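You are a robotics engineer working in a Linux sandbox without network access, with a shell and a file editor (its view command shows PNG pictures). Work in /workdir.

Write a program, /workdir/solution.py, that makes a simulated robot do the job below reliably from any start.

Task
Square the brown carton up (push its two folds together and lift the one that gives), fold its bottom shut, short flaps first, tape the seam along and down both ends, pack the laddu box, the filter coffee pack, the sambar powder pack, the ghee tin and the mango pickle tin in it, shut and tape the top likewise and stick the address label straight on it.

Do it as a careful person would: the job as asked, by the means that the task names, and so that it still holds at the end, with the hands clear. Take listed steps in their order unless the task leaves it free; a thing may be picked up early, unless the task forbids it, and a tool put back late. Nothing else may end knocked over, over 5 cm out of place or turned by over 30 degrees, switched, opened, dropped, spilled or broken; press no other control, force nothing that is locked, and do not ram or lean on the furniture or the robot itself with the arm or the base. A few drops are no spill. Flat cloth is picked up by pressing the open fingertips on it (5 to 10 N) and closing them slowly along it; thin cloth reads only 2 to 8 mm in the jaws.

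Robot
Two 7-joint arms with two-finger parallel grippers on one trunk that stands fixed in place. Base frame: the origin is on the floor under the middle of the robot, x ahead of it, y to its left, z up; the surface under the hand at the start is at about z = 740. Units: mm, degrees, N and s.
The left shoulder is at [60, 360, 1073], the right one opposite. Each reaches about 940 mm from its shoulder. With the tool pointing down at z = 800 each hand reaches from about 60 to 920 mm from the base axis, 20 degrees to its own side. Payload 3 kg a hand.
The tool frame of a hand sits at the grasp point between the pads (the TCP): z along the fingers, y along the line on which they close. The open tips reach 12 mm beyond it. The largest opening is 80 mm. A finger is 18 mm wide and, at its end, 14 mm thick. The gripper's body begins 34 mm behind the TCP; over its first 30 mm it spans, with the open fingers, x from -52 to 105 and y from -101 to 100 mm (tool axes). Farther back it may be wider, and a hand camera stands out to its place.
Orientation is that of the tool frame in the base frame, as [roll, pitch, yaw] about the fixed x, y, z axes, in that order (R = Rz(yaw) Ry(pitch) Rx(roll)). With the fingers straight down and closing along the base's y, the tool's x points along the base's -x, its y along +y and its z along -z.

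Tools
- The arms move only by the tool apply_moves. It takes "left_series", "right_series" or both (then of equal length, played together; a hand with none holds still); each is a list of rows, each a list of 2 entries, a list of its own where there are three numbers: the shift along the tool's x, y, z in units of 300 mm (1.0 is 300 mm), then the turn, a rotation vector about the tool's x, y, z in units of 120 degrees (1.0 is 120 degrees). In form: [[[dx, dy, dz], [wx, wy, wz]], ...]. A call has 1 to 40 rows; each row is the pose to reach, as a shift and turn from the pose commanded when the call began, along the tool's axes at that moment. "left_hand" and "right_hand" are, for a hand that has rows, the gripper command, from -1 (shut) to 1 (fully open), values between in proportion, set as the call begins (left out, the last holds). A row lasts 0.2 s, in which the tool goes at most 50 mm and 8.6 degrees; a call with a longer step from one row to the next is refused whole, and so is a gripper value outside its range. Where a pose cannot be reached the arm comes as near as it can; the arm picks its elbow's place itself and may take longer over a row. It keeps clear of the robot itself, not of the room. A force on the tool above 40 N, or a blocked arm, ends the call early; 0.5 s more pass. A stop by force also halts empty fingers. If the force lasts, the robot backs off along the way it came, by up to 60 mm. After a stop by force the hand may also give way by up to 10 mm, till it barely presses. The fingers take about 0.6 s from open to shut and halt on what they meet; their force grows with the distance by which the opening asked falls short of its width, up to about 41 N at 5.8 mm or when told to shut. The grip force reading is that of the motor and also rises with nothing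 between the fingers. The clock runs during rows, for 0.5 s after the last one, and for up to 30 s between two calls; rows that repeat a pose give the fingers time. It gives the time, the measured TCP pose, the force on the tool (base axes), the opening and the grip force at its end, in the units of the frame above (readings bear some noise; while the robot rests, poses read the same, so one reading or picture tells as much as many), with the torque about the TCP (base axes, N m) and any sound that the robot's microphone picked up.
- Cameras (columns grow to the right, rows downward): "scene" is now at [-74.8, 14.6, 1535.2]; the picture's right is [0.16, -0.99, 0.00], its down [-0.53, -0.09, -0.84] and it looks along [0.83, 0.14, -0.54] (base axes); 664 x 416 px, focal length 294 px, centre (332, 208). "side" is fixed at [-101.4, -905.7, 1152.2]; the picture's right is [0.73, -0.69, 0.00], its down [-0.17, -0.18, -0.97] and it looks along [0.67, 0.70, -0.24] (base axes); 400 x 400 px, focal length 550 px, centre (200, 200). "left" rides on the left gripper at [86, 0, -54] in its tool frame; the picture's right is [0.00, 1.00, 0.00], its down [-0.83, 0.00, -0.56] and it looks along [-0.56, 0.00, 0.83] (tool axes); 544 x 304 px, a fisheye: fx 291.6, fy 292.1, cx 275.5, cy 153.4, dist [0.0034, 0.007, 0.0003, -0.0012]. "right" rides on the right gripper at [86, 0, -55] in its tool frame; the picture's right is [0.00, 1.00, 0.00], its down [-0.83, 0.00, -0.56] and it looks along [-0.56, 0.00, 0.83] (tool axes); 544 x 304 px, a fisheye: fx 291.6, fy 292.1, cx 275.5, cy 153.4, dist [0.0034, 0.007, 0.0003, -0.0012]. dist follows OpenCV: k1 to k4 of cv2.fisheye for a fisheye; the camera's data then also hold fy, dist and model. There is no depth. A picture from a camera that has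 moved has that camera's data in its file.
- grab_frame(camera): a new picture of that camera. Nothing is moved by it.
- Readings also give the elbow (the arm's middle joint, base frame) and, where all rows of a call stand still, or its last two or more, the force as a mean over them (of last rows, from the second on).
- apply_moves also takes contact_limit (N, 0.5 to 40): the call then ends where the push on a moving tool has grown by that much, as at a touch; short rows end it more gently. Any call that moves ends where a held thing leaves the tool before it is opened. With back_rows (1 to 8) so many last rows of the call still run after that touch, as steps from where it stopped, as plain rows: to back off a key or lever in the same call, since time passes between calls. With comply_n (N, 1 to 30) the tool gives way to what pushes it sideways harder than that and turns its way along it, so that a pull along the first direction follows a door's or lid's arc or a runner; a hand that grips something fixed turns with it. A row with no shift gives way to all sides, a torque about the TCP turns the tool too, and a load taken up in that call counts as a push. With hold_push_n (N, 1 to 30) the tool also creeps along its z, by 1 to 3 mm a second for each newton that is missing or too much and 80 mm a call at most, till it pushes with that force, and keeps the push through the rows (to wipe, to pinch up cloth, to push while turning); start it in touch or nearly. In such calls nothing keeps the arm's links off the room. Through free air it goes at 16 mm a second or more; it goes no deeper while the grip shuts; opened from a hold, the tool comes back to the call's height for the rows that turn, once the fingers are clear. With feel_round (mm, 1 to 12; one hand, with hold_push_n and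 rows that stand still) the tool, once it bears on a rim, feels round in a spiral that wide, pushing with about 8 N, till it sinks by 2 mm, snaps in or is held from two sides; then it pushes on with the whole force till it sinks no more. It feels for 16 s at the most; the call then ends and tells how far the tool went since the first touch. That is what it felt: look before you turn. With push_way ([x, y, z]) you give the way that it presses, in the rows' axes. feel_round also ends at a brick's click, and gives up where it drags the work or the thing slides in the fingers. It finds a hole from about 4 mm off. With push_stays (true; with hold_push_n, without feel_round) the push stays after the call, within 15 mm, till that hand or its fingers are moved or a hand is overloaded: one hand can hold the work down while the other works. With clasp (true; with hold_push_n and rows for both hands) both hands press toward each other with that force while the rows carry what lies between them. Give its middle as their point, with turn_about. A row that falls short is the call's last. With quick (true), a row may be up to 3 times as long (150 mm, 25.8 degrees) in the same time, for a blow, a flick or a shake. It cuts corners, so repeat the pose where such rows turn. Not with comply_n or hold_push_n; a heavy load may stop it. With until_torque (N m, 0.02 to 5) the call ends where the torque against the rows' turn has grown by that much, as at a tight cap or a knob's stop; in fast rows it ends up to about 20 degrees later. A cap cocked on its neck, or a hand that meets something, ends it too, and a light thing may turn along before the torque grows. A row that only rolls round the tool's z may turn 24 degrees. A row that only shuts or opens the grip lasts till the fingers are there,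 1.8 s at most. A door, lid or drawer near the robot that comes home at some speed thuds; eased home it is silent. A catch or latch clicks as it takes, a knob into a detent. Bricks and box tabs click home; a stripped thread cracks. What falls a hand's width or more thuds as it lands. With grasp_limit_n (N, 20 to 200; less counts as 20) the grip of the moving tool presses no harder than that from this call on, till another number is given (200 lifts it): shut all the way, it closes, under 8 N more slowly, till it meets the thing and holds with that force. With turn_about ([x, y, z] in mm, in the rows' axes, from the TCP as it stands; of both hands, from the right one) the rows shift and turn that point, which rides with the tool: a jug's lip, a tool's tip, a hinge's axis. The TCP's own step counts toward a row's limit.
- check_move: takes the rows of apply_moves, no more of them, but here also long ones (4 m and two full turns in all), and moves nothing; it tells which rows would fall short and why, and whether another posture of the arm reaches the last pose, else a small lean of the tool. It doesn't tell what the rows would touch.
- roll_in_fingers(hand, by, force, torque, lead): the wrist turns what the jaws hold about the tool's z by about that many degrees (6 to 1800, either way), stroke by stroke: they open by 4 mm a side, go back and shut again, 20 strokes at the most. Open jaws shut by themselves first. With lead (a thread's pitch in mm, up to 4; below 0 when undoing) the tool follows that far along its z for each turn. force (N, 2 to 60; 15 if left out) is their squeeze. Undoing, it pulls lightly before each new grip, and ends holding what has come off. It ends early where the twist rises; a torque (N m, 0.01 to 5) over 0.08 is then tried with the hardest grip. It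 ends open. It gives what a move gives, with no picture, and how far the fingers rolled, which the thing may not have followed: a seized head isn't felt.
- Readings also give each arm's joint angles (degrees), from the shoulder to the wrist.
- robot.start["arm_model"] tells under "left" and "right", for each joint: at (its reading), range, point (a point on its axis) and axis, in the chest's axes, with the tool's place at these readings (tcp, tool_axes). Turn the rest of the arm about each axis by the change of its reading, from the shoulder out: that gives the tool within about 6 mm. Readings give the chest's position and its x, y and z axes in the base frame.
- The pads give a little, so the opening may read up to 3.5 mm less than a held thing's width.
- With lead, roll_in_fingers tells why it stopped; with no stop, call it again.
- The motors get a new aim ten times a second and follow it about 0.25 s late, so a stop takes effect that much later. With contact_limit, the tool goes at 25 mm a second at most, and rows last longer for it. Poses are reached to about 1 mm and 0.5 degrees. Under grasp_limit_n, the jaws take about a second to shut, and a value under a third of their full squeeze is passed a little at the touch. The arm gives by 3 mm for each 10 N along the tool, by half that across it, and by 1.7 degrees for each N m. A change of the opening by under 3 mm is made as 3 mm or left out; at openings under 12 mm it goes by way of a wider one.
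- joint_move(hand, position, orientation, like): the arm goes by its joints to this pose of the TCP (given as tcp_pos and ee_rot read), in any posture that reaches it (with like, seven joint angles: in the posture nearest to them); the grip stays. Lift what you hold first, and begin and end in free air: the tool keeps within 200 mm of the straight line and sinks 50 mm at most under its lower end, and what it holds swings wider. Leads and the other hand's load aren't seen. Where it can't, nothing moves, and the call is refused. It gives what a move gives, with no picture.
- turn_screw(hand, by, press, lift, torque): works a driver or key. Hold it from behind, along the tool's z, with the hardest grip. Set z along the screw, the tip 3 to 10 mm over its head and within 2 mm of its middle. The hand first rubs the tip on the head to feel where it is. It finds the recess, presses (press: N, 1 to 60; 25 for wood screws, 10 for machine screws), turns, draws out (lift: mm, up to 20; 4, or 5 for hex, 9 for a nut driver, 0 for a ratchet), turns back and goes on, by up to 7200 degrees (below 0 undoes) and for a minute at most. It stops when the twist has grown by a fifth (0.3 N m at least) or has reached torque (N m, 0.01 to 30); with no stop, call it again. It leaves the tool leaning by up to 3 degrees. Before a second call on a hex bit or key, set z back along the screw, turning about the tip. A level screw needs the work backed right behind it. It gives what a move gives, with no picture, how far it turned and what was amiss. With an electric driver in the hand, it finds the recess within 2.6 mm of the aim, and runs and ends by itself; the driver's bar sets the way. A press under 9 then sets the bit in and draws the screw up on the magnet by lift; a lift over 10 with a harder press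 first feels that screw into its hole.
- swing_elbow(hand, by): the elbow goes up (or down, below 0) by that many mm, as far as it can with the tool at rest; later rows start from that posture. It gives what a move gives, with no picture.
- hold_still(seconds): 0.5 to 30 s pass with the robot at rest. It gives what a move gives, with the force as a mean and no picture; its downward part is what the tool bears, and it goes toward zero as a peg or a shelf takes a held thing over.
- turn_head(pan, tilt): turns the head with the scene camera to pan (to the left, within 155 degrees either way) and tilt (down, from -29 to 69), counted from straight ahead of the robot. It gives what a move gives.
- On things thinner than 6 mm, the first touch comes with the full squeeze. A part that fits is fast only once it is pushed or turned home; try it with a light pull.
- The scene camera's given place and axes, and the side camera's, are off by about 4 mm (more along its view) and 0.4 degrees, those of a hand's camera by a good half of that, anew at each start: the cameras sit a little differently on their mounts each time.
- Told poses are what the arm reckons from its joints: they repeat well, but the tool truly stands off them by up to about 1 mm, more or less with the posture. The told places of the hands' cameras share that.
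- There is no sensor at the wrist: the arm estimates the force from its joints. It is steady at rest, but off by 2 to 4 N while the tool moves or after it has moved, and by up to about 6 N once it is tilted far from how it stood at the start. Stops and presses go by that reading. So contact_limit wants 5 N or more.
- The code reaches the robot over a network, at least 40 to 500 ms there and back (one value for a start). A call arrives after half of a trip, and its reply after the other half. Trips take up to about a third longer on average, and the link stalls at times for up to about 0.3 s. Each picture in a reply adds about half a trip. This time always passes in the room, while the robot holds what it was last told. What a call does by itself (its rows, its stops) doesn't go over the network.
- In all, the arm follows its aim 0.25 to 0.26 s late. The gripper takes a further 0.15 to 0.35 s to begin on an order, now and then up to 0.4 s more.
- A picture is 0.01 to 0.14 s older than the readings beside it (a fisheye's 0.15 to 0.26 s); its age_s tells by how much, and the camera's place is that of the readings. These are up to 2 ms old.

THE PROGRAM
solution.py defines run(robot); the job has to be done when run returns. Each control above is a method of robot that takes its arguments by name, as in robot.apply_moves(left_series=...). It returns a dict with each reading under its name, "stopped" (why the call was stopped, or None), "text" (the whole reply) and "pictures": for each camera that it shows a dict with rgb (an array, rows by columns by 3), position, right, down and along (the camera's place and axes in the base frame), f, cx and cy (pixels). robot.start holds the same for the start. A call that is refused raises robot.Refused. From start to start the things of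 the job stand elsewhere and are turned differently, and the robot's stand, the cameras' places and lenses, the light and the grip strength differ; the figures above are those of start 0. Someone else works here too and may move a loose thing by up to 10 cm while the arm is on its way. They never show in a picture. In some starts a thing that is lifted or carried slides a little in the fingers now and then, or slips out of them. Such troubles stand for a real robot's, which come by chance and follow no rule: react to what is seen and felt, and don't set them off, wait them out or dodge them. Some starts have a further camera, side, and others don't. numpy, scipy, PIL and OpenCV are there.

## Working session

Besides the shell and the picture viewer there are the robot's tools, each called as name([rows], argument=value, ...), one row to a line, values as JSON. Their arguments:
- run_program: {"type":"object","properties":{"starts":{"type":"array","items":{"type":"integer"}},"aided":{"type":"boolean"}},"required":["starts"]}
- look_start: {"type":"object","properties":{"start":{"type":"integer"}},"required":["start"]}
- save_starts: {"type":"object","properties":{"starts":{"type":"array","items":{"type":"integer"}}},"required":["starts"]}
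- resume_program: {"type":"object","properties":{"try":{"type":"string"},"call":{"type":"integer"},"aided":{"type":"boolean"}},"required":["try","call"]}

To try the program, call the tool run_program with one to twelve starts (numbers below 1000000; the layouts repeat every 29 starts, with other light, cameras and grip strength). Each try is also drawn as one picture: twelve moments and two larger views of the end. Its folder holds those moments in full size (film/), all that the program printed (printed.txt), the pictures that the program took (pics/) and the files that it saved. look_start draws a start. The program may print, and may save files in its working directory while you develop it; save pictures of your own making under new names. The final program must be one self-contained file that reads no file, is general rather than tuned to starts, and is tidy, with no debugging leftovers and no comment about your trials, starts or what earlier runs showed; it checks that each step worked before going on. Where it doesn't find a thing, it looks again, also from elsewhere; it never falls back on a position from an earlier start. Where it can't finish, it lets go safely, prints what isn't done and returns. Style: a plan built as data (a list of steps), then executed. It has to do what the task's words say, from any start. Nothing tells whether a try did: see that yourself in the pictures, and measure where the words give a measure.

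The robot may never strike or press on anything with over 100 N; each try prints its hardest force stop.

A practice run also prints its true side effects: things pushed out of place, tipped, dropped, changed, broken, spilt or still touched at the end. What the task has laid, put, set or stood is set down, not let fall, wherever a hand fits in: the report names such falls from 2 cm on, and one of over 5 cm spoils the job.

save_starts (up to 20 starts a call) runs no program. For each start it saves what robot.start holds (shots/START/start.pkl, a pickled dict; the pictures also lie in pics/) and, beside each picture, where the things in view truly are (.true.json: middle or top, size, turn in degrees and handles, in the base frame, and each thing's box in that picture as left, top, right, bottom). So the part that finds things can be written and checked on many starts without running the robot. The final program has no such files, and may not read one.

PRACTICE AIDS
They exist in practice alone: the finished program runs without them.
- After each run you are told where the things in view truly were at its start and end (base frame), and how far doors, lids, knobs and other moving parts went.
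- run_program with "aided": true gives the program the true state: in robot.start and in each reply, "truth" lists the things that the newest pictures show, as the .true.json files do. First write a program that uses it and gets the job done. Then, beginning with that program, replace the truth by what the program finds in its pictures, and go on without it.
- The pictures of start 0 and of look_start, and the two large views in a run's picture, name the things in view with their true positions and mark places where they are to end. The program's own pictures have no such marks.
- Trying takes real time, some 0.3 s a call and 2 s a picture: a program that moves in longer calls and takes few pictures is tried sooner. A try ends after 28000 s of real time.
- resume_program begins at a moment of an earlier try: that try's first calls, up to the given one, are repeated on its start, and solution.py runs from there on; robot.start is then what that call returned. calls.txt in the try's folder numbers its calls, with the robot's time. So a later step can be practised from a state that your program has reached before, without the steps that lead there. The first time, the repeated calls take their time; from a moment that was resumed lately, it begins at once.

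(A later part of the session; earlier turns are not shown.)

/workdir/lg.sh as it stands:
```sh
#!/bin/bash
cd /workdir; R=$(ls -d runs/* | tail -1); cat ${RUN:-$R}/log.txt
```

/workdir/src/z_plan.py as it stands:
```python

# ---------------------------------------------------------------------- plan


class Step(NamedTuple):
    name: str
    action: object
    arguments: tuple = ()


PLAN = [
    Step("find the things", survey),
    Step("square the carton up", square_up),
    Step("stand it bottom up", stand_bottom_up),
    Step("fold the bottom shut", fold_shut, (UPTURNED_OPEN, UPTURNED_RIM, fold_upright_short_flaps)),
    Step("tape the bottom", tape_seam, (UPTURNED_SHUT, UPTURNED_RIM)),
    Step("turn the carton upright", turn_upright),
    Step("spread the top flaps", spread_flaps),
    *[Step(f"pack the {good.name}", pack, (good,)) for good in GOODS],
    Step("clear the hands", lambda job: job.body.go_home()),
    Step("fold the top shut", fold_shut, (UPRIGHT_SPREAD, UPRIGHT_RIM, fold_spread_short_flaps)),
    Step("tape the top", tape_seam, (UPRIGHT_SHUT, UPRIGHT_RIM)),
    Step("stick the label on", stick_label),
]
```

```bash
cd /workdir && ./lg.sh | cut -c1-190
```

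```text
#1 L[598,32,1199] w0.0 |  
    [194,310,1366] [2,13,34,86,-7,80,-19] [285,-144,1170] [42,58,7,73,-106,76,-123]
(0, 58, -55) l:11 the arm would meet the
(0, 58, 0) l:11 the arm would meet the
(40, 58, -55) l:1, 2, 3, 4, 5, 6, 7, 8,  the arm is stretched
(40, 58, 0) l:1, 2, 3, 4, 5, 6, 7, 8,  the arm is stretched
(-40, 58, -55) l:4, 5, 6, 7, 8, 9, 10, 11 the arm would meet the
(-40, 58, 0) l:4, 5, 6, 7, 8, 9, 10, 11 the arm would meet the
(0, 10, -55) l:1, 2, 3, 4, 5, 6, 7, 8,  the arm would meet the
(0, 10, 0) l:1, 2, 3, 4, 5, 6, 7, 8,  the arm would meet the
    [194,310,1366] [2,13,34,86,-7,80,-19] [285,-144,1170] [42,58,7,73,-107,76,-123]
(0, 58, -55) l:11 the arm would meet the
(0, 58, 0) l:11 the arm would meet the
(40, 58, -55) l:1, 2, 3, 4, 5, 6, 7, 8,  the arm is stretched
(40, 58, 0) l:1, 2, 3, 4, 5, 6, 7, 8,  the arm is stretched
(-40, 58, -55) l:4, 5, 6, 7, 8, 9, 10, 11 the arm would meet the
(-40, 58, 0) l:4, 5, 6, 7, 8, 9, 10, 11 the arm would meet the
(0, 10, -55) l:1, 2, 3, 4, 5, 6, 7, 8,  the arm would meet the
(0, 10, 0) l:1, 2, 3, 4, 5, 6, 7, 8,  the arm would meet the
    [194,310,1366] [2,13,34,86,-7,80,-19] [357,-229,1108] [11,76,57,76,-149,98,-137]
(0, 58, -55) l:4, 5, 6, 7, 8, 9, 10, 11 the arm would meet the
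(0, 58, 0) l:4, 5, 6, 7, 8, 9, 10, 11 the arm would meet the
(40, 58, -55) l:1, 2, 3, 4, 5, 6, 7, 8,  the arm is stretched
(40, 58, 0) l:1, 2, 3, 4, 5, 6, 7, 8,  the arm is stretched
(-40, 58, -55) l:3, 4, 5, 6, 7, 8, 9, 10, the arm would meet the
(-40, 58, 0) l:1, 3, 4, 5, 6, 7, 8, 9,  the arm would meet the
(0, 10, -55) l:2, 3, 4, 5, 6, 7, 8, 9,  the arm would meet the
(0, 10, 0) l:2, 3, 4, 5, 6, 7, 8, 9,  the arm would meet the
    [194,310,1366] [2,13,34,86,-7,80,-19] [367,-249,1069] [6,85,69,77,-163,102,-144]
(0, 58, -55) l:6, 7, 8, 9, 10, 11 the arm would meet the
(0, 58, 0) l:6, 7, 8, 9, 10, 11 the arm would meet the
(40, 58, -55) l:1, 2, 3, 4, 5, 6, 7, 8,  the arm is stretched
(40, 58, 0) l:1, 2, 3, 4, 5, 6, 7, 8,  the arm is stretched
(-40, 58, -55) l:5, 6, 7, 8, 9, 10, 11 the arm would meet the
(-40, 58, 0) l:1, 2, 3, 4, 5, 6, 7, 8,  the arm would meet the
(0, 10, -55) l:4, 5, 6, 7, 8, 9, 10, 11 the arm would meet the
(0, 10, 0) l:4, 5, 6, 7, 8, 9, 10, 11 the arm would meet the
```

```bash
cd /workdir && ls && wc -l src/*.py dev/*.py && cat mk.sh res.sh lg.sh && cat src/a_geometry.py src/d_body.py
```

```text
__pycache__
dev
lg.sh
lq.sh
mk.sh
pics
res.sh
runs
shots
show.sh
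solution.py
src
start0
tools
v
  106 src/a_geometry.py
  185 src/b_vision.py
   83 src/c_things.py
  114 src/d_body.py
   64 src/e_looking.py
  120 src/f_carton.py
  142 src/g_flaps.py
   76 src/h_tape.py
   72 src/i_goods.py
   51 src/j_label.py
   24 src/z_plan.py
  135 dev/base.py
   15 dev/e1.py
   20 dev/e10.py
   19 dev/e11.py
   14 dev/e12.py
   23 dev/e13.py
    9 dev/e14.py
   15 dev/e15.py
   16 dev/e16.py
   43 dev/e17.py
   21 dev/e18.py
   15 dev/e19.py
   18 dev/e2.py
   25 dev/e3.py
   30 dev/e4.py
   18 dev/e5.py
    2 dev/e6.py
   13 dev/e7.py
   14 dev/e8.py
   19 dev/e9.py
   35 dev/f2.py
   25 dev/f3.py
   46 dev/fl.py
   29 dev/runner.py
   77 dev/shim.py
   50 dev/sq.py
   16 dev/x1.py
   13 dev/x2.py
   16 dev/x3.py
   23 dev/x4.py
   21 dev/x5.py
 1872 total
#!/bin/bash
# mk.sh [experiment] : solution.py = src + shim + runner or experiment
cd /workdir; cat src/[a-z]_*.py dev/shim.py dev/${1:-runner}.py > solution.py; python3 -m py_compile solution.py
#!/bin/bash
# res.sh run 'step words' ['stop words'] : prepare a resume; res.sh - - 'stop words' only sets the stop
cd /workdir; python3 - "$@" <<'P'
import sys,glob,json,re
exec(open('/workdir/tools/off.py').read()); exec(open('/workdir/src/z_plan.py').read()); cfg={}
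if sys.argv[1]!='-':
    R=run_dir(int(sys.argv[1])); n,name=[l.strip().split(' ',1) for l in open(R+'/marks.txt') if sys.argv[2] in l][0]
    cfg=dict(state=f'{R}/state_{int(n):03d}.pkl',first=name); print(R.split('/')[-1],n,name)
if len(sys.argv)>3: cfg['stop']=[s.name for s in PLAN if sys.argv[3] in s.name][0]
json.dump(cfg,open('/workdir/dev/cfg.json','w'))
P
#!/bin/bash
cd /workdir; R=$(ls -d runs/* | tail -1); cat ${RUN:-$R}/log.txt
"""Square a flat carton up, tape its bottom, pack it, tape its top and label it.

Lengths are in mm, angles in degrees. PLAN, near the end, lists the steps.
"""
from typing import NamedTuple

import cv2
import numpy as np
from scipy.optimize import minimize
from scipy.spatial.transform import Rotation

# ------------------------------------------------------------------ geometry

X, Y, Z = np.eye(3)
HANDS = ("left", "right")
TABLE = 740.0


class Trouble(Exception):
    """A step did not do what it should."""


def vec(*values):
    return np.array(values, float)


def unit(v):
    return np.asarray(v, float) / np.linalg.norm(v)


def sin(degrees):
    return np.sin(np.radians(degrees))


def cos(degrees):
    return np.cos(np.radians(degrees))


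def wrap(degrees, period=360):
    return (degrees + period / 2) % period - period / 2


def rot(axis, degrees):
    return Rotation.from_rotvec(unit(axis) * np.radians(degrees)).as_matrix()


def axes(z, x):
    """The orientation with this z axis and about this x axis."""
    z = unit(z)
    x = unit(x - np.dot(x, z) * z)
    return np.column_stack([x, np.cross(z, x), z])


def turn_between(a, b):
    """The rotation vector, in degrees and in the axes of a, that leads from a to b."""
    return np.degrees(Rotation.from_matrix(a.T @ b).as_rotvec())


class Pose(NamedTuple):
    p: np.ndarray
    R: np.ndarray

    def __matmul__(self, other):
        return Pose(self.at(other.p), self.R @ other.R)

    def at(self, points):
        return self.p + np.asarray(points, float) @ self.R.T

    def local(self, points):
        return (np.asarray(points, float) - self.p) @ self.R

    def inverse(self):
        return Pose(-self.p @ self.R, self.R.T)

    def moved(self, x=0, y=0, z=0):
        return Pose(self.p + vec(x, y, z), self.R)

    def level(self, z):
        return Pose(vec(self.p[0], self.p[1], z), self.R)

    def towards(self, other, share):
        turn = np.radians(turn_between(self.R, other.R)) * share
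        return Pose(self.p + (other.p - self.p) * share, self.R @ Rotation.from_rotvec(turn).as_matrix())

    def gap(self, other):
        return np.linalg.norm(self.p - other.p), np.linalg.norm(turn_between(self.R, other.R))

    @property
    def yaw(self):
        return np.degrees(np.arctan2(self.R[1, 0], self.R[0, 0]))


def spot(x, y, yaw=0, z=TABLE):
    """An upright frame, by default on the table."""
    return Pose(vec(x, y, z), rot(Z, yaw))


def block(xs, ys, zs):
    return np.array([(x, y, z) for x in xs for y in ys for z in zs], float)


def drum(x, y, radius, zs):
    return np.array([(x + radius * cos(a), y + radius * sin(a), z) for a in range(0, 360, 15) for z in zs])


DOWN = axes(-Z, -X)

# --------------------------------------------------------------------- robot

HOME = {"left": Pose(vec(600, 130, 1150), DOWN), "right": Pose(vec(600, -340, 1150), DOWN)}
HOME_JOINTS = {"left": [20, 4, 3, 101, 0, 74, 23], "right": [2, -4, 0, 111, 0, 72, 2]}
SHOULDER = {"left": vec(60, 360), "right": vec(60, -360)}
CAMERA_PLACE = vec(86, 0, -54.5)
HAND_SOLIDS = [block((-33, 33), (-106, 106), (-30, -110)), block((-56, 104), (-22, 22), (-30, -90)),
               drum(0, 0, 52, (-100, -200))]


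class Body:
    """The robot, moved along poses that are given in the base frame."""

    def __init__(self, robot):
        self.robot = robot
        self.reply = robot.start
        self.aim = {hand: self.pose(hand) for hand in HANDS}
        self.grey = {}

    def pose(self, hand):
        turn = Rotation.from_euler("xyz", self.reply[hand + "_ee_rot"], degrees=True)
        return Pose(vec(*self.reply[hand + "_tcp_pos"]), turn.as_matrix())

    def force(self, hand):
        return vec(*self.reply[hand + "_force"])

    def width(self, hand):
        return self.reply[hand + "_grip_width"]

    def heard(self, sound):
        return any(line.startswith("heard") and sound in line for line in self.reply["text"].splitlines())

    def move(self, left=None, right=None, jaws=None, mm=40, deg=8, hold=0, **options):
        """Take each hand through its pose or list of poses, by at most mm and deg a row.

        jaws is the opening of the hands that move, or one for each by name.
        Tells whether a contact_limit was met; any other stop is trouble.
        """
        ways = {hand: [self.aim[hand]] + (way if isinstance(way, list) else [way])
                for hand, way in zip(HANDS, (left, right)) if way is not None}
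        legs = max(len(way) for way in ways.values())
        ways = {hand: way + way[-1:] * (legs - len(way)) for hand, way in ways.items()}
        rows = []
        for leg in range(1, legs):
            gaps = np.array([way[leg - 1].gap(way[leg]) for way in ways.values()])
            count = max(1, int(np.ceil((gaps / (mm, deg)).max() - 1e-6)))
            rows += [{hand: way[leg - 1].towards(way[leg], (i + 1) / count) for hand, way in ways.items()}
                     for i in range(count)]
        rows += rows[-1:] * hold
        if jaws is not None:
            openings = jaws if isinstance(jaws, dict) else dict.fromkeys(ways, jaws)
            options.update({hand + "_hand": float(opening) / 40 - 1 for hand, opening in openings.items()})
        for first in range(0, len(rows), 40):
            if self.play(rows[first:first + 40], options):
                return True
        return False

    def play(self, rows, options):
        series = {}
        for hand in rows[0]:
            origin = self.aim[hand]
            series[hand + "_series"] = [[(origin.local(row[hand].p) / 300).tolist(),
                                         (turn_between(origin.R, row[hand].R) / 120).tolist()] for row in rows]
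        self.reply = self.robot.apply_moves(**series, **options)
        self.aim.update(rows[-1])
        stopped = self.reply["stopped"]
        short = [hand for hand in rows[0] if max(np.divide(self.aim[hand].gap(self.pose(hand)), (25, 12))) > 1]
        if stopped or short:
            self.aim = {hand: self.pose(hand) for hand in HANDS}
        if stopped and "contact_limit" not in options:
            raise Trouble(f"the arm stopped: {stopped}")
        if short and not stopped:
            raise Trouble(f"the {short[0]} hand fell short of its pose")
        return bool(stopped)

    def move_both(self, frame, pairs, **options):
        """Take both hands through pairs of poses that are given in a frame."""
        return self.move(*([frame @ pair[i] for pair in pairs] for i in (0, 1)), **options)

    def grip(self, hand, opening, hold=3, **options):
        self.move(**{hand: self.aim[hand]}, jaws=opening, hold=hold, **options)

    def go_home(self, *hands):
        """Bring raised hands to their rest over the table, with the arms in their usual posture."""
        for hand in hands or HANDS:
            euler = Rotation.from_matrix(HOME[hand].R).as_euler("xyz", degrees=True)
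            self.reply = self.robot.joint_move(hand=hand, position=HOME[hand].p.tolist(),
                                               orientation=euler.tolist(), like=HOME_JOINTS[hand])
            self.aim[hand] = HOME[hand]
            if self.reply["stopped"]:
                self.aim[hand] = self.pose(hand)
                raise Trouble(f"the arm stopped: {self.reply['stopped']}")

    def picture(self, camera):
        """A new picture in which both hands are masked out."""
        data = self.robot.grab_frame(camera=camera)["pictures"][camera]
        hidden = []
        for hand in HANDS:
            half = self.width(hand) / 2
            finger = np.vstack([block((-13, 13), (half - 3, half + 18), (-9, 15)),
                                block((-15, 15), (half + 3, half + 32), (-34,))])
            solids = [finger, finger * (1, -1, 1)] + HAND_SOLIDS * (hand != camera)
            hidden += [self.pose(hand).at(solid) for solid in solids]
        picture = Picture(data, hidden, self.grey.get(camera))
        self.grey[camera] = picture.grey
        return picture


def viewing(target, distance, heading=0, slant=24, bank=0):
    """The pose from which a hand's camera sees the target, slant degrees off the vertical."""
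    turn = rot(Z, heading) @ rot(X, bank) @ rot(Y, 30 - slant)
    eye = target + turn @ vec(-sin(30), 0, cos(30)) * distance
    return Pose(eye - turn @ DOWN @ CAMERA_PLACE, turn @ DOWN)
```

```bash
cd /workdir && cat src/b_vision.py src/c_things.py src/e_looking.py
```

```text
# -------------------------------------------------------------------- vision


def ramp(value, low, high):
    return np.clip((value - low) / (high - low), 0, 1)


class Colour(NamedTuple):
    """A range of hues with a least saturation; with white, very bright grey counts too."""
    hues: tuple
    saturation: float
    white: float = 0.0

    def share(self, hsv):
        hue, saturation, value = cv2.split(hsv)
        low, high = self.hues
        inside = (high - low) / 2 - np.abs(wrap(hue - (low + high) / 2))
        tinted = ramp(inside, -4, 4) * ramp(saturation / self.saturation, 0.5, 1.5) * ramp(value, 0.12, 0.25)
        return np.maximum(tinted, self.white * ramp(value, 1.4, 2.0) * ramp(saturation, 0.4, 0.25))


CARD = Colour((25, 38), 0.2)
RED = Colour((-9, 9), 0.15)
ROLL = Colour((-9, 36), 0.2)
PAPER = Colour((0, -20), 1.0, white=1.0)


class Picture:
    """A camera's picture, scaled so that the table is grey with a brightness of 1."""

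    def __init__(self, data, hidden=(), grey=None):
        self.eye = np.array(data["position"], float)
        self.axes = np.array([data["right"], data["down"], data["along"]], float)
        self.focal = vec(data["f"], data.get("fy", data["f"]))
        self.middle = vec(data["cx"], data["cy"])
        self.dist = data["dist"] if data.get("model") == "fisheye" else None
        rgb = np.asarray(data["rgb"], np.float32)
        self.clear = np.ones(rgb.shape[:2], np.uint8)
        for solid in hidden:
            if ((solid - self.eye) @ self.axes[2]).min() > 0:
                cv2.fillConvexPoly(self.clear, cv2.convexHull(self.project(solid).astype(np.int32)), 0)
        self.grey = self.table_colour(rgb) if grey is None else grey
        self.rgb = rgb / self.grey

    def project(self, points):
        local = (points - self.eye) @ self.axes.T
        radius = np.hypot(local[..., 0], local[..., 1]) + 1e-9
        angle = np.arctan2(radius, local[..., 2])
        if self.dist is None:
            stretch = np.tan(np.minimum(angle, 1.5))
        else:
            stretch = angle * np.polyval([*self.dist[::-1], 1], angle ** 2)
        return self.middle + self.focal * local[..., :2] * (stretch / radius)[..., None]

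    def sample(self, points, image=None):
        """The colours at a grid of points, and which of the points are in view."""
        pixels = self.project(points).astype(np.float32)
        colours = cv2.remap(self.rgb if image is None else image, pixels, None, cv2.INTER_LINEAR)
        return colours, cv2.remap(self.clear.astype(np.float32), pixels, None, cv2.INTER_LINEAR) > 0.99

    def table_colour(self, rgb):
        colours, seen = self.sample(block(range(580, 1000, 6), range(-600, 300, 6), [TABLE])[None], rgb)
        logs = np.log(colours[seen] + 1)
        tints = logs - logs.mean(1, keepdims=True)
        alike = np.ones(len(logs), bool)
        for width in (0.2, 0.1, 0.06):
            alike = np.linalg.norm(tints - np.median(tints[alike], 0), axis=1) < width
        return np.exp(np.median(tints[alike], 0) + np.median(logs[alike])).astype(np.float32)


class Overhead:
    """A picture cast on a level plane: a square map about a centre, step mm to the pixel."""

    def __init__(self, picture, centre, reach, step):
        self.eye, self.step = picture.eye, step
        self.corner = centre - vec(reach, reach, 0)
        ticks = np.arange(0, 2 * reach, step)
        self.points = self.corner + np.dstack([*np.meshgrid(ticks, ticks), np.zeros((len(ticks),) * 2)])
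        rgb, self.seen = picture.sample(self.points)
        self.hsv = cv2.cvtColor(rgb, cv2.COLOR_RGB2HSV)

    def outline(self, solids):
        """The mask of the pixels that these convex solids cover."""
        mask = np.zeros(self.seen.shape, np.uint8)
        for solid in solids:
            rays = solid - self.eye
            cast = self.eye + rays * ((self.corner[2] - self.eye[2]) / np.minimum(rays[:, 2:], -20))
            pixels = np.round((cast - self.corner)[:, :2] / self.step * 16).astype(np.int32)
            cv2.fillConvexPoly(mask, cv2.convexHull(pixels), 1, shift=4)
        return mask


class Shape(NamedTuple):
    """How a thing looks: parts(*joints) lists its convex solids, each with its colour."""
    parts: object
    reach: float
    height: float
    least_match: float
    joints: tuple = ()
    symmetry: float = 180


class Sighting(NamedTuple):
    frame: Pose
    joints: tuple
    match: float
    seen: float


def climb(score, start, steps):
    """Maximise score, starting anew with ever smaller steps."""
    best = np.array(start, float)
    for size in (1, -0.4, 0.15):
        simplex = np.vstack([np.zeros(len(best)), np.eye(len(best)) * size])
        options = {"initial_simplex": simplex, "xatol": abs(size) / 12, "fatol": np.inf}
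        best = best + steps * minimize(lambda shift: -score(best + steps * shift), simplex[0],
                                       method="Nelder-Mead", options=options).x
    return best


def fit(pictures, shape, guess, margin=40, step=1.0):
    """Slide, turn and bend the shape from a guess until its outline best covers its colours."""
    centre = guess.at(vec(0, 0, shape.height))
    maps = [Overhead(picture, centre, shape.reach + margin, step) for picture in pictures]
    colours = {colour for colour, _ in shape.parts(*shape.joints)}
    print_size = np.ones((2 * round(2 / step) + 1,) * 2)
    evidence = [(view, colour, (2 * cv2.morphologyEx(colour.share(view.hsv), cv2.MORPH_CLOSE, print_size) - 1) * view.seen)
                for view in maps for colour in colours]

    def masks(values):
        frame, parts = spot(*values[:3], guess.p[2]), shape.parts(*values[3:])
        for view, colour, votes in evidence:
            yield view, votes, view.outline([frame.at(solid) for own, solid in parts if own == colour])

    def score(values):
        return sum(float(votes[mask > 0].sum()) for _, votes, mask in masks(values))

    stride = 8 * step
    values = climb(score, [*guess.p[:2], guess.yaw, *shape.joints],
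                   vec(stride, stride, min(8, 60 * stride / shape.reach), *[12] * len(shape.joints)))
    inner, outer, seen = [], [], []
    band = np.ones((2 * round(7 / step) + 1,) * 2, np.uint8)
    for view, votes, mask in masks(values):
        inner.append(votes[(mask > 0) & view.seen])
        outer.append(votes[(cv2.dilate(mask, band) > mask) & view.seen])
        seen.append(len(inner[-1]) / max(1, mask.sum()))
    inner, outer = np.concatenate(inner), np.concatenate(outer)
    match = (inner.mean() - outer.mean()) / 2 if len(inner) and len(outer) else 0.0
    return Sighting(spot(*values[:3], guess.p[2]), tuple(values[3:]), match, max(seen))


def patches(picture, shape):
    """Frames on the table under the patches of the shape's first colour, the largest first."""
    colour = shape.parts(*shape.joints)[0][0]
    view = Overhead(picture, vec(780, -150, TABLE + shape.height), 680, 2.0)
    on_table = view.seen & (np.abs(view.points[..., 0] - 770) < 260)
    share = (colour if colour == PAPER else colour._replace(white=0)).share(view.hsv)
    mask = cv2.morphologyEx(((share > 0.5) & on_table).astype(np.uint8), cv2.MORPH_CLOSE, np.ones((3, 3)))
    mask = cv2.morphologyEx(mask, cv2.MORPH_OPEN, np.ones((4, 4)))
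    contours = cv2.findContours(mask, cv2.RETR_EXTERNAL, cv2.CHAIN_APPROX_SIMPLE)[0]
    found = []
    for contour in sorted(contours, key=cv2.contourArea, reverse=True):
        middle, (length, width), yaw = cv2.minAreaRect(contour)
        if 0.04 < cv2.contourArea(contour) * (view.step / shape.reach) ** 2 < 5:
            found.append(spot(*(view.corner[:2] + vec(*middle) * view.step), wrap(yaw + 90 * (width > length), 180)))
    return found[:4]


def recognise(pictures, shape, guess=None):
    """The sighting of the shape near the guess, or else anywhere on the table; None if there is none."""
    fine = float(np.clip(shape.reach / 200, 0.5, 1))

    def best_of(seeds):
        rough = [fit(pictures, shape, seed, 110, 3 * fine) for seed in seeds]
        if rough:
            best = max(rough, key=lambda found: found.match * min(1, found.seen / 0.8))
            found = fit(pictures, shape._replace(joints=best.joints), best.frame, 30, fine)
            if found.match > shape.least_match and found.seen > 0.5:
                return found._replace(frame=spot(*found.frame.p[:2], wrap(found.frame.yaw, shape.symmetry),
                                                 found.frame.p[2]))
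        return None

    return (best_of([guess] if guess is not None else [])
            or best_of([seed for picture in pictures for seed in patches(picture, shape)]))

# -------------------------------------------------------------------- things
# A carton's frame has x across it, away from the robot, and y along its seam.

HALF_WIDTH, HALF_LENGTH, FLAP = 77, 112, 75
UPRIGHT_RIM, UPTURNED_RIM = 103.0, 176.5
FEEDER_HEIGHT = 75


class Good(NamedTuple):
    """A thing to pack, its place in the carton, and how the hand leans and slants to get it there."""
    name: str
    size: tuple
    colour: Colour
    place: tuple
    lean: float
    slant: float
    lift: float

    @property
    def round(self):
        return self.size[0] == self.size[1]

    @property
    def shape(self):
        length, width, height = self.size
        solid = (drum(0, 0, width / 2, (0, height)) if self.round
                 else block((-length / 2, length / 2), (-width / 2, width / 2), (0, height)))
        return Shape(lambda: [(self.colour, solid)], length / 2 + 20, height, 0.55)


GOODS = (
    Good("laddu box", (110, 55, 35), Colour((-32, -7), 0.15, 0.8), (6, -43, 0), 20, 20, 10),
    Good("filter coffee pack", (90, 50, 36), Colour((115, 170), 0.09, 0.8), (6, 38, 0), 20, -16, 14),
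    Good("sambar powder pack", (85, 50, 30), Colour((7, 26), 0.2, 0.8), (6, 38, 36), 17, -12, 2),
    Good("ghee tin", (54, 54, 40), Colour((35, 58), 0.2, 1.0), (-24, -43, 35), 5, 8, 2),
    Good("mango pickle tin", (54, 54, 40), Colour((-8, 9), 0.15, 1.0), (34, -43, 35), 25, 10, 4),
)


def flat_parts():
    return [(CARD, block((-125.5, 125.5), (-185, 185), (0, 9)))]


def tube_parts(skew):
    """The squared carton on its side, its top skew mm to the left of its bottom."""
    return [(CARD, np.vstack([block((-125.5, 125.5), (-113, 113), (0,)),
                              block((-125.5, 125.5), (skew - 113, skew + 113), (156,))]))]


def carton_parts(rim, near=None, far=None, right=None, left=None):
    """The standing carton, shut or with its upper flaps leaning outward by these angles."""
    if near is None:
        return [(CARD, block((-79, 79), (-114, 114), (0, rim + 2)))]
    solids = [block((-79, 79), (-114, 114), (0, rim))] * (rim == UPRIGHT_RIM)
    for side, long, short in ((-1, near, right), (1, far, left)):
        solids += [vec(side * HALF_WIDTH, 0, 0) + block((-2, 2), (-112, 112), (0, rim)),
                   vec(0, side * HALF_LENGTH, 0) + block((-77, 77), (-2, 2), (0, rim - 4)),
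                   vec(side * HALF_WIDTH, 0, rim) + block((-2, 2), (-110, 110), (0, FLAP)) @ rot(Y, side * long).T,
                   vec(0, side * HALF_LENGTH, rim - 4) + block((-73, 73), (-2, 2), (0, FLAP)) @ rot(X, -side * short).T]
    return [(CARD, solid) for solid in solids]


def gun_parts():
    """The tape gun on its side: handle, roll and hub, about the place where it is gripped."""
    return [(RED, block((-117.5, 12), (-12, 12), (17, 41))),
            (ROLL, drum(71, 26, 55.5, (5.5, 52.5))),
            (RED, drum(71, 26, 36, (52,)))]


def label_shape(height):
    return Shape(lambda: [(PAPER, block((-57, 57), (-38, 38), (height,)))], 70, height, 0.4)


FLAT = Shape(flat_parts, 230, 9, 0.68)
TUBE = Shape(tube_parts, 200, 156, 0.7, joints=(0,))
UPTURNED_OPEN = Shape(lambda: carton_parts(UPTURNED_RIM, 0, 0, 0, 0), 220, UPTURNED_RIM + FLAP, 0.45)
UPTURNED_SHUT = Shape(lambda: carton_parts(UPTURNED_RIM), 200, UPTURNED_RIM, 0.6)
UPRIGHT_OPEN = Shape(lambda: carton_parts(UPRIGHT_RIM, 0, 0, 0, 0), 200, UPRIGHT_RIM + FLAP, 0.45)
UPRIGHT_SPREAD = Shape(lambda *flaps: carton_parts(UPRIGHT_RIM, *flaps), 220, UPRIGHT_RIM + 40, 0.45, (50,) * 4)
UPRIGHT_SHUT = Shape(lambda: carton_parts(UPRIGHT_RIM), 180, UPRIGHT_RIM, 0.6)
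TAPE_GUN = Shape(gun_parts, 150, 40, 0.6, symmetry=360)
LABEL = label_shape(FEEDER_HEIGHT)

# ------------------------------------------------------------------- looking

WORK_SPOT = spot(660, -190, -14)
LOOKOUTS = (HOME, {hand: pose.moved(-70, -130, 30) for hand, pose in HOME.items()},
            {hand: pose.moved(70, 110, 0) for hand, pose in HOME.items()})


class Job:
    """The robot, where each thing was last seen, and what each hand holds."""

    def __init__(self, robot):
        self.body = Body(robot)
        self.places = {}
        self.holding = {}


def search_table(job, shapes):
    """Find these things from above, going on to further lookouts while one is missing."""
    body, missing = job.body, dict(shapes)
    body.go_home()
    for lookout in LOOKOUTS:
        body.move(**lookout, jaws=80)
        pictures = [body.picture(camera) for camera in HANDS + ("scene",) * (lookout is LOOKOUTS[-1])]
        for name, shape in list(missing.items()):
            sightings = [found for picture in pictures if (found := recognise([picture], shape))]
            if sightings:
                job.places[name] = max(sightings, key=lambda found: found.match * found.seen).frame
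                del missing[name]
        if not missing:
            return pictures
    raise Trouble("cannot find the " + " or the ".join(missing))


def sight(job, name, shape, views):
    """Look at a thing from views(its frame), a pose for each hand by name, following it if it has moved."""
    body = job.body
    for _ in range(4):
        expected = job.places[name]
        poses = views(expected)
        body.move(**poses)
        found = recognise([body.picture(hand) for hand in poses], shape, expected)
        if found is None:
            break
        job.places[name] = found.frame
        if np.linalg.norm(found.frame.p - expected.p) < 30:
            return found
    raise Trouble(f"the {name} does not look as it should")


def sight_carton(job, shape, hands=HANDS):
    def views(frame):
        top = frame.at(vec(0, 0, shape.height))
        distance = {FLAT: 380, TUBE: 330}.get(shape, 290)
        bank = 20 * (len(hands) - 1)
        return {hand: viewing(top + 60 * side * Y, distance, 0, 24, -bank * side)
                for hand, side in zip(HANDS, (1, -1)) if hand in hands}

    return sight(job, "carton", shape, views)


def survey(job):
    search_table(job, {"carton": FLAT, "tape gun": TAPE_GUN, "address label": LABEL,
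                       **{good.name: good.shape for good in GOODS}})
```

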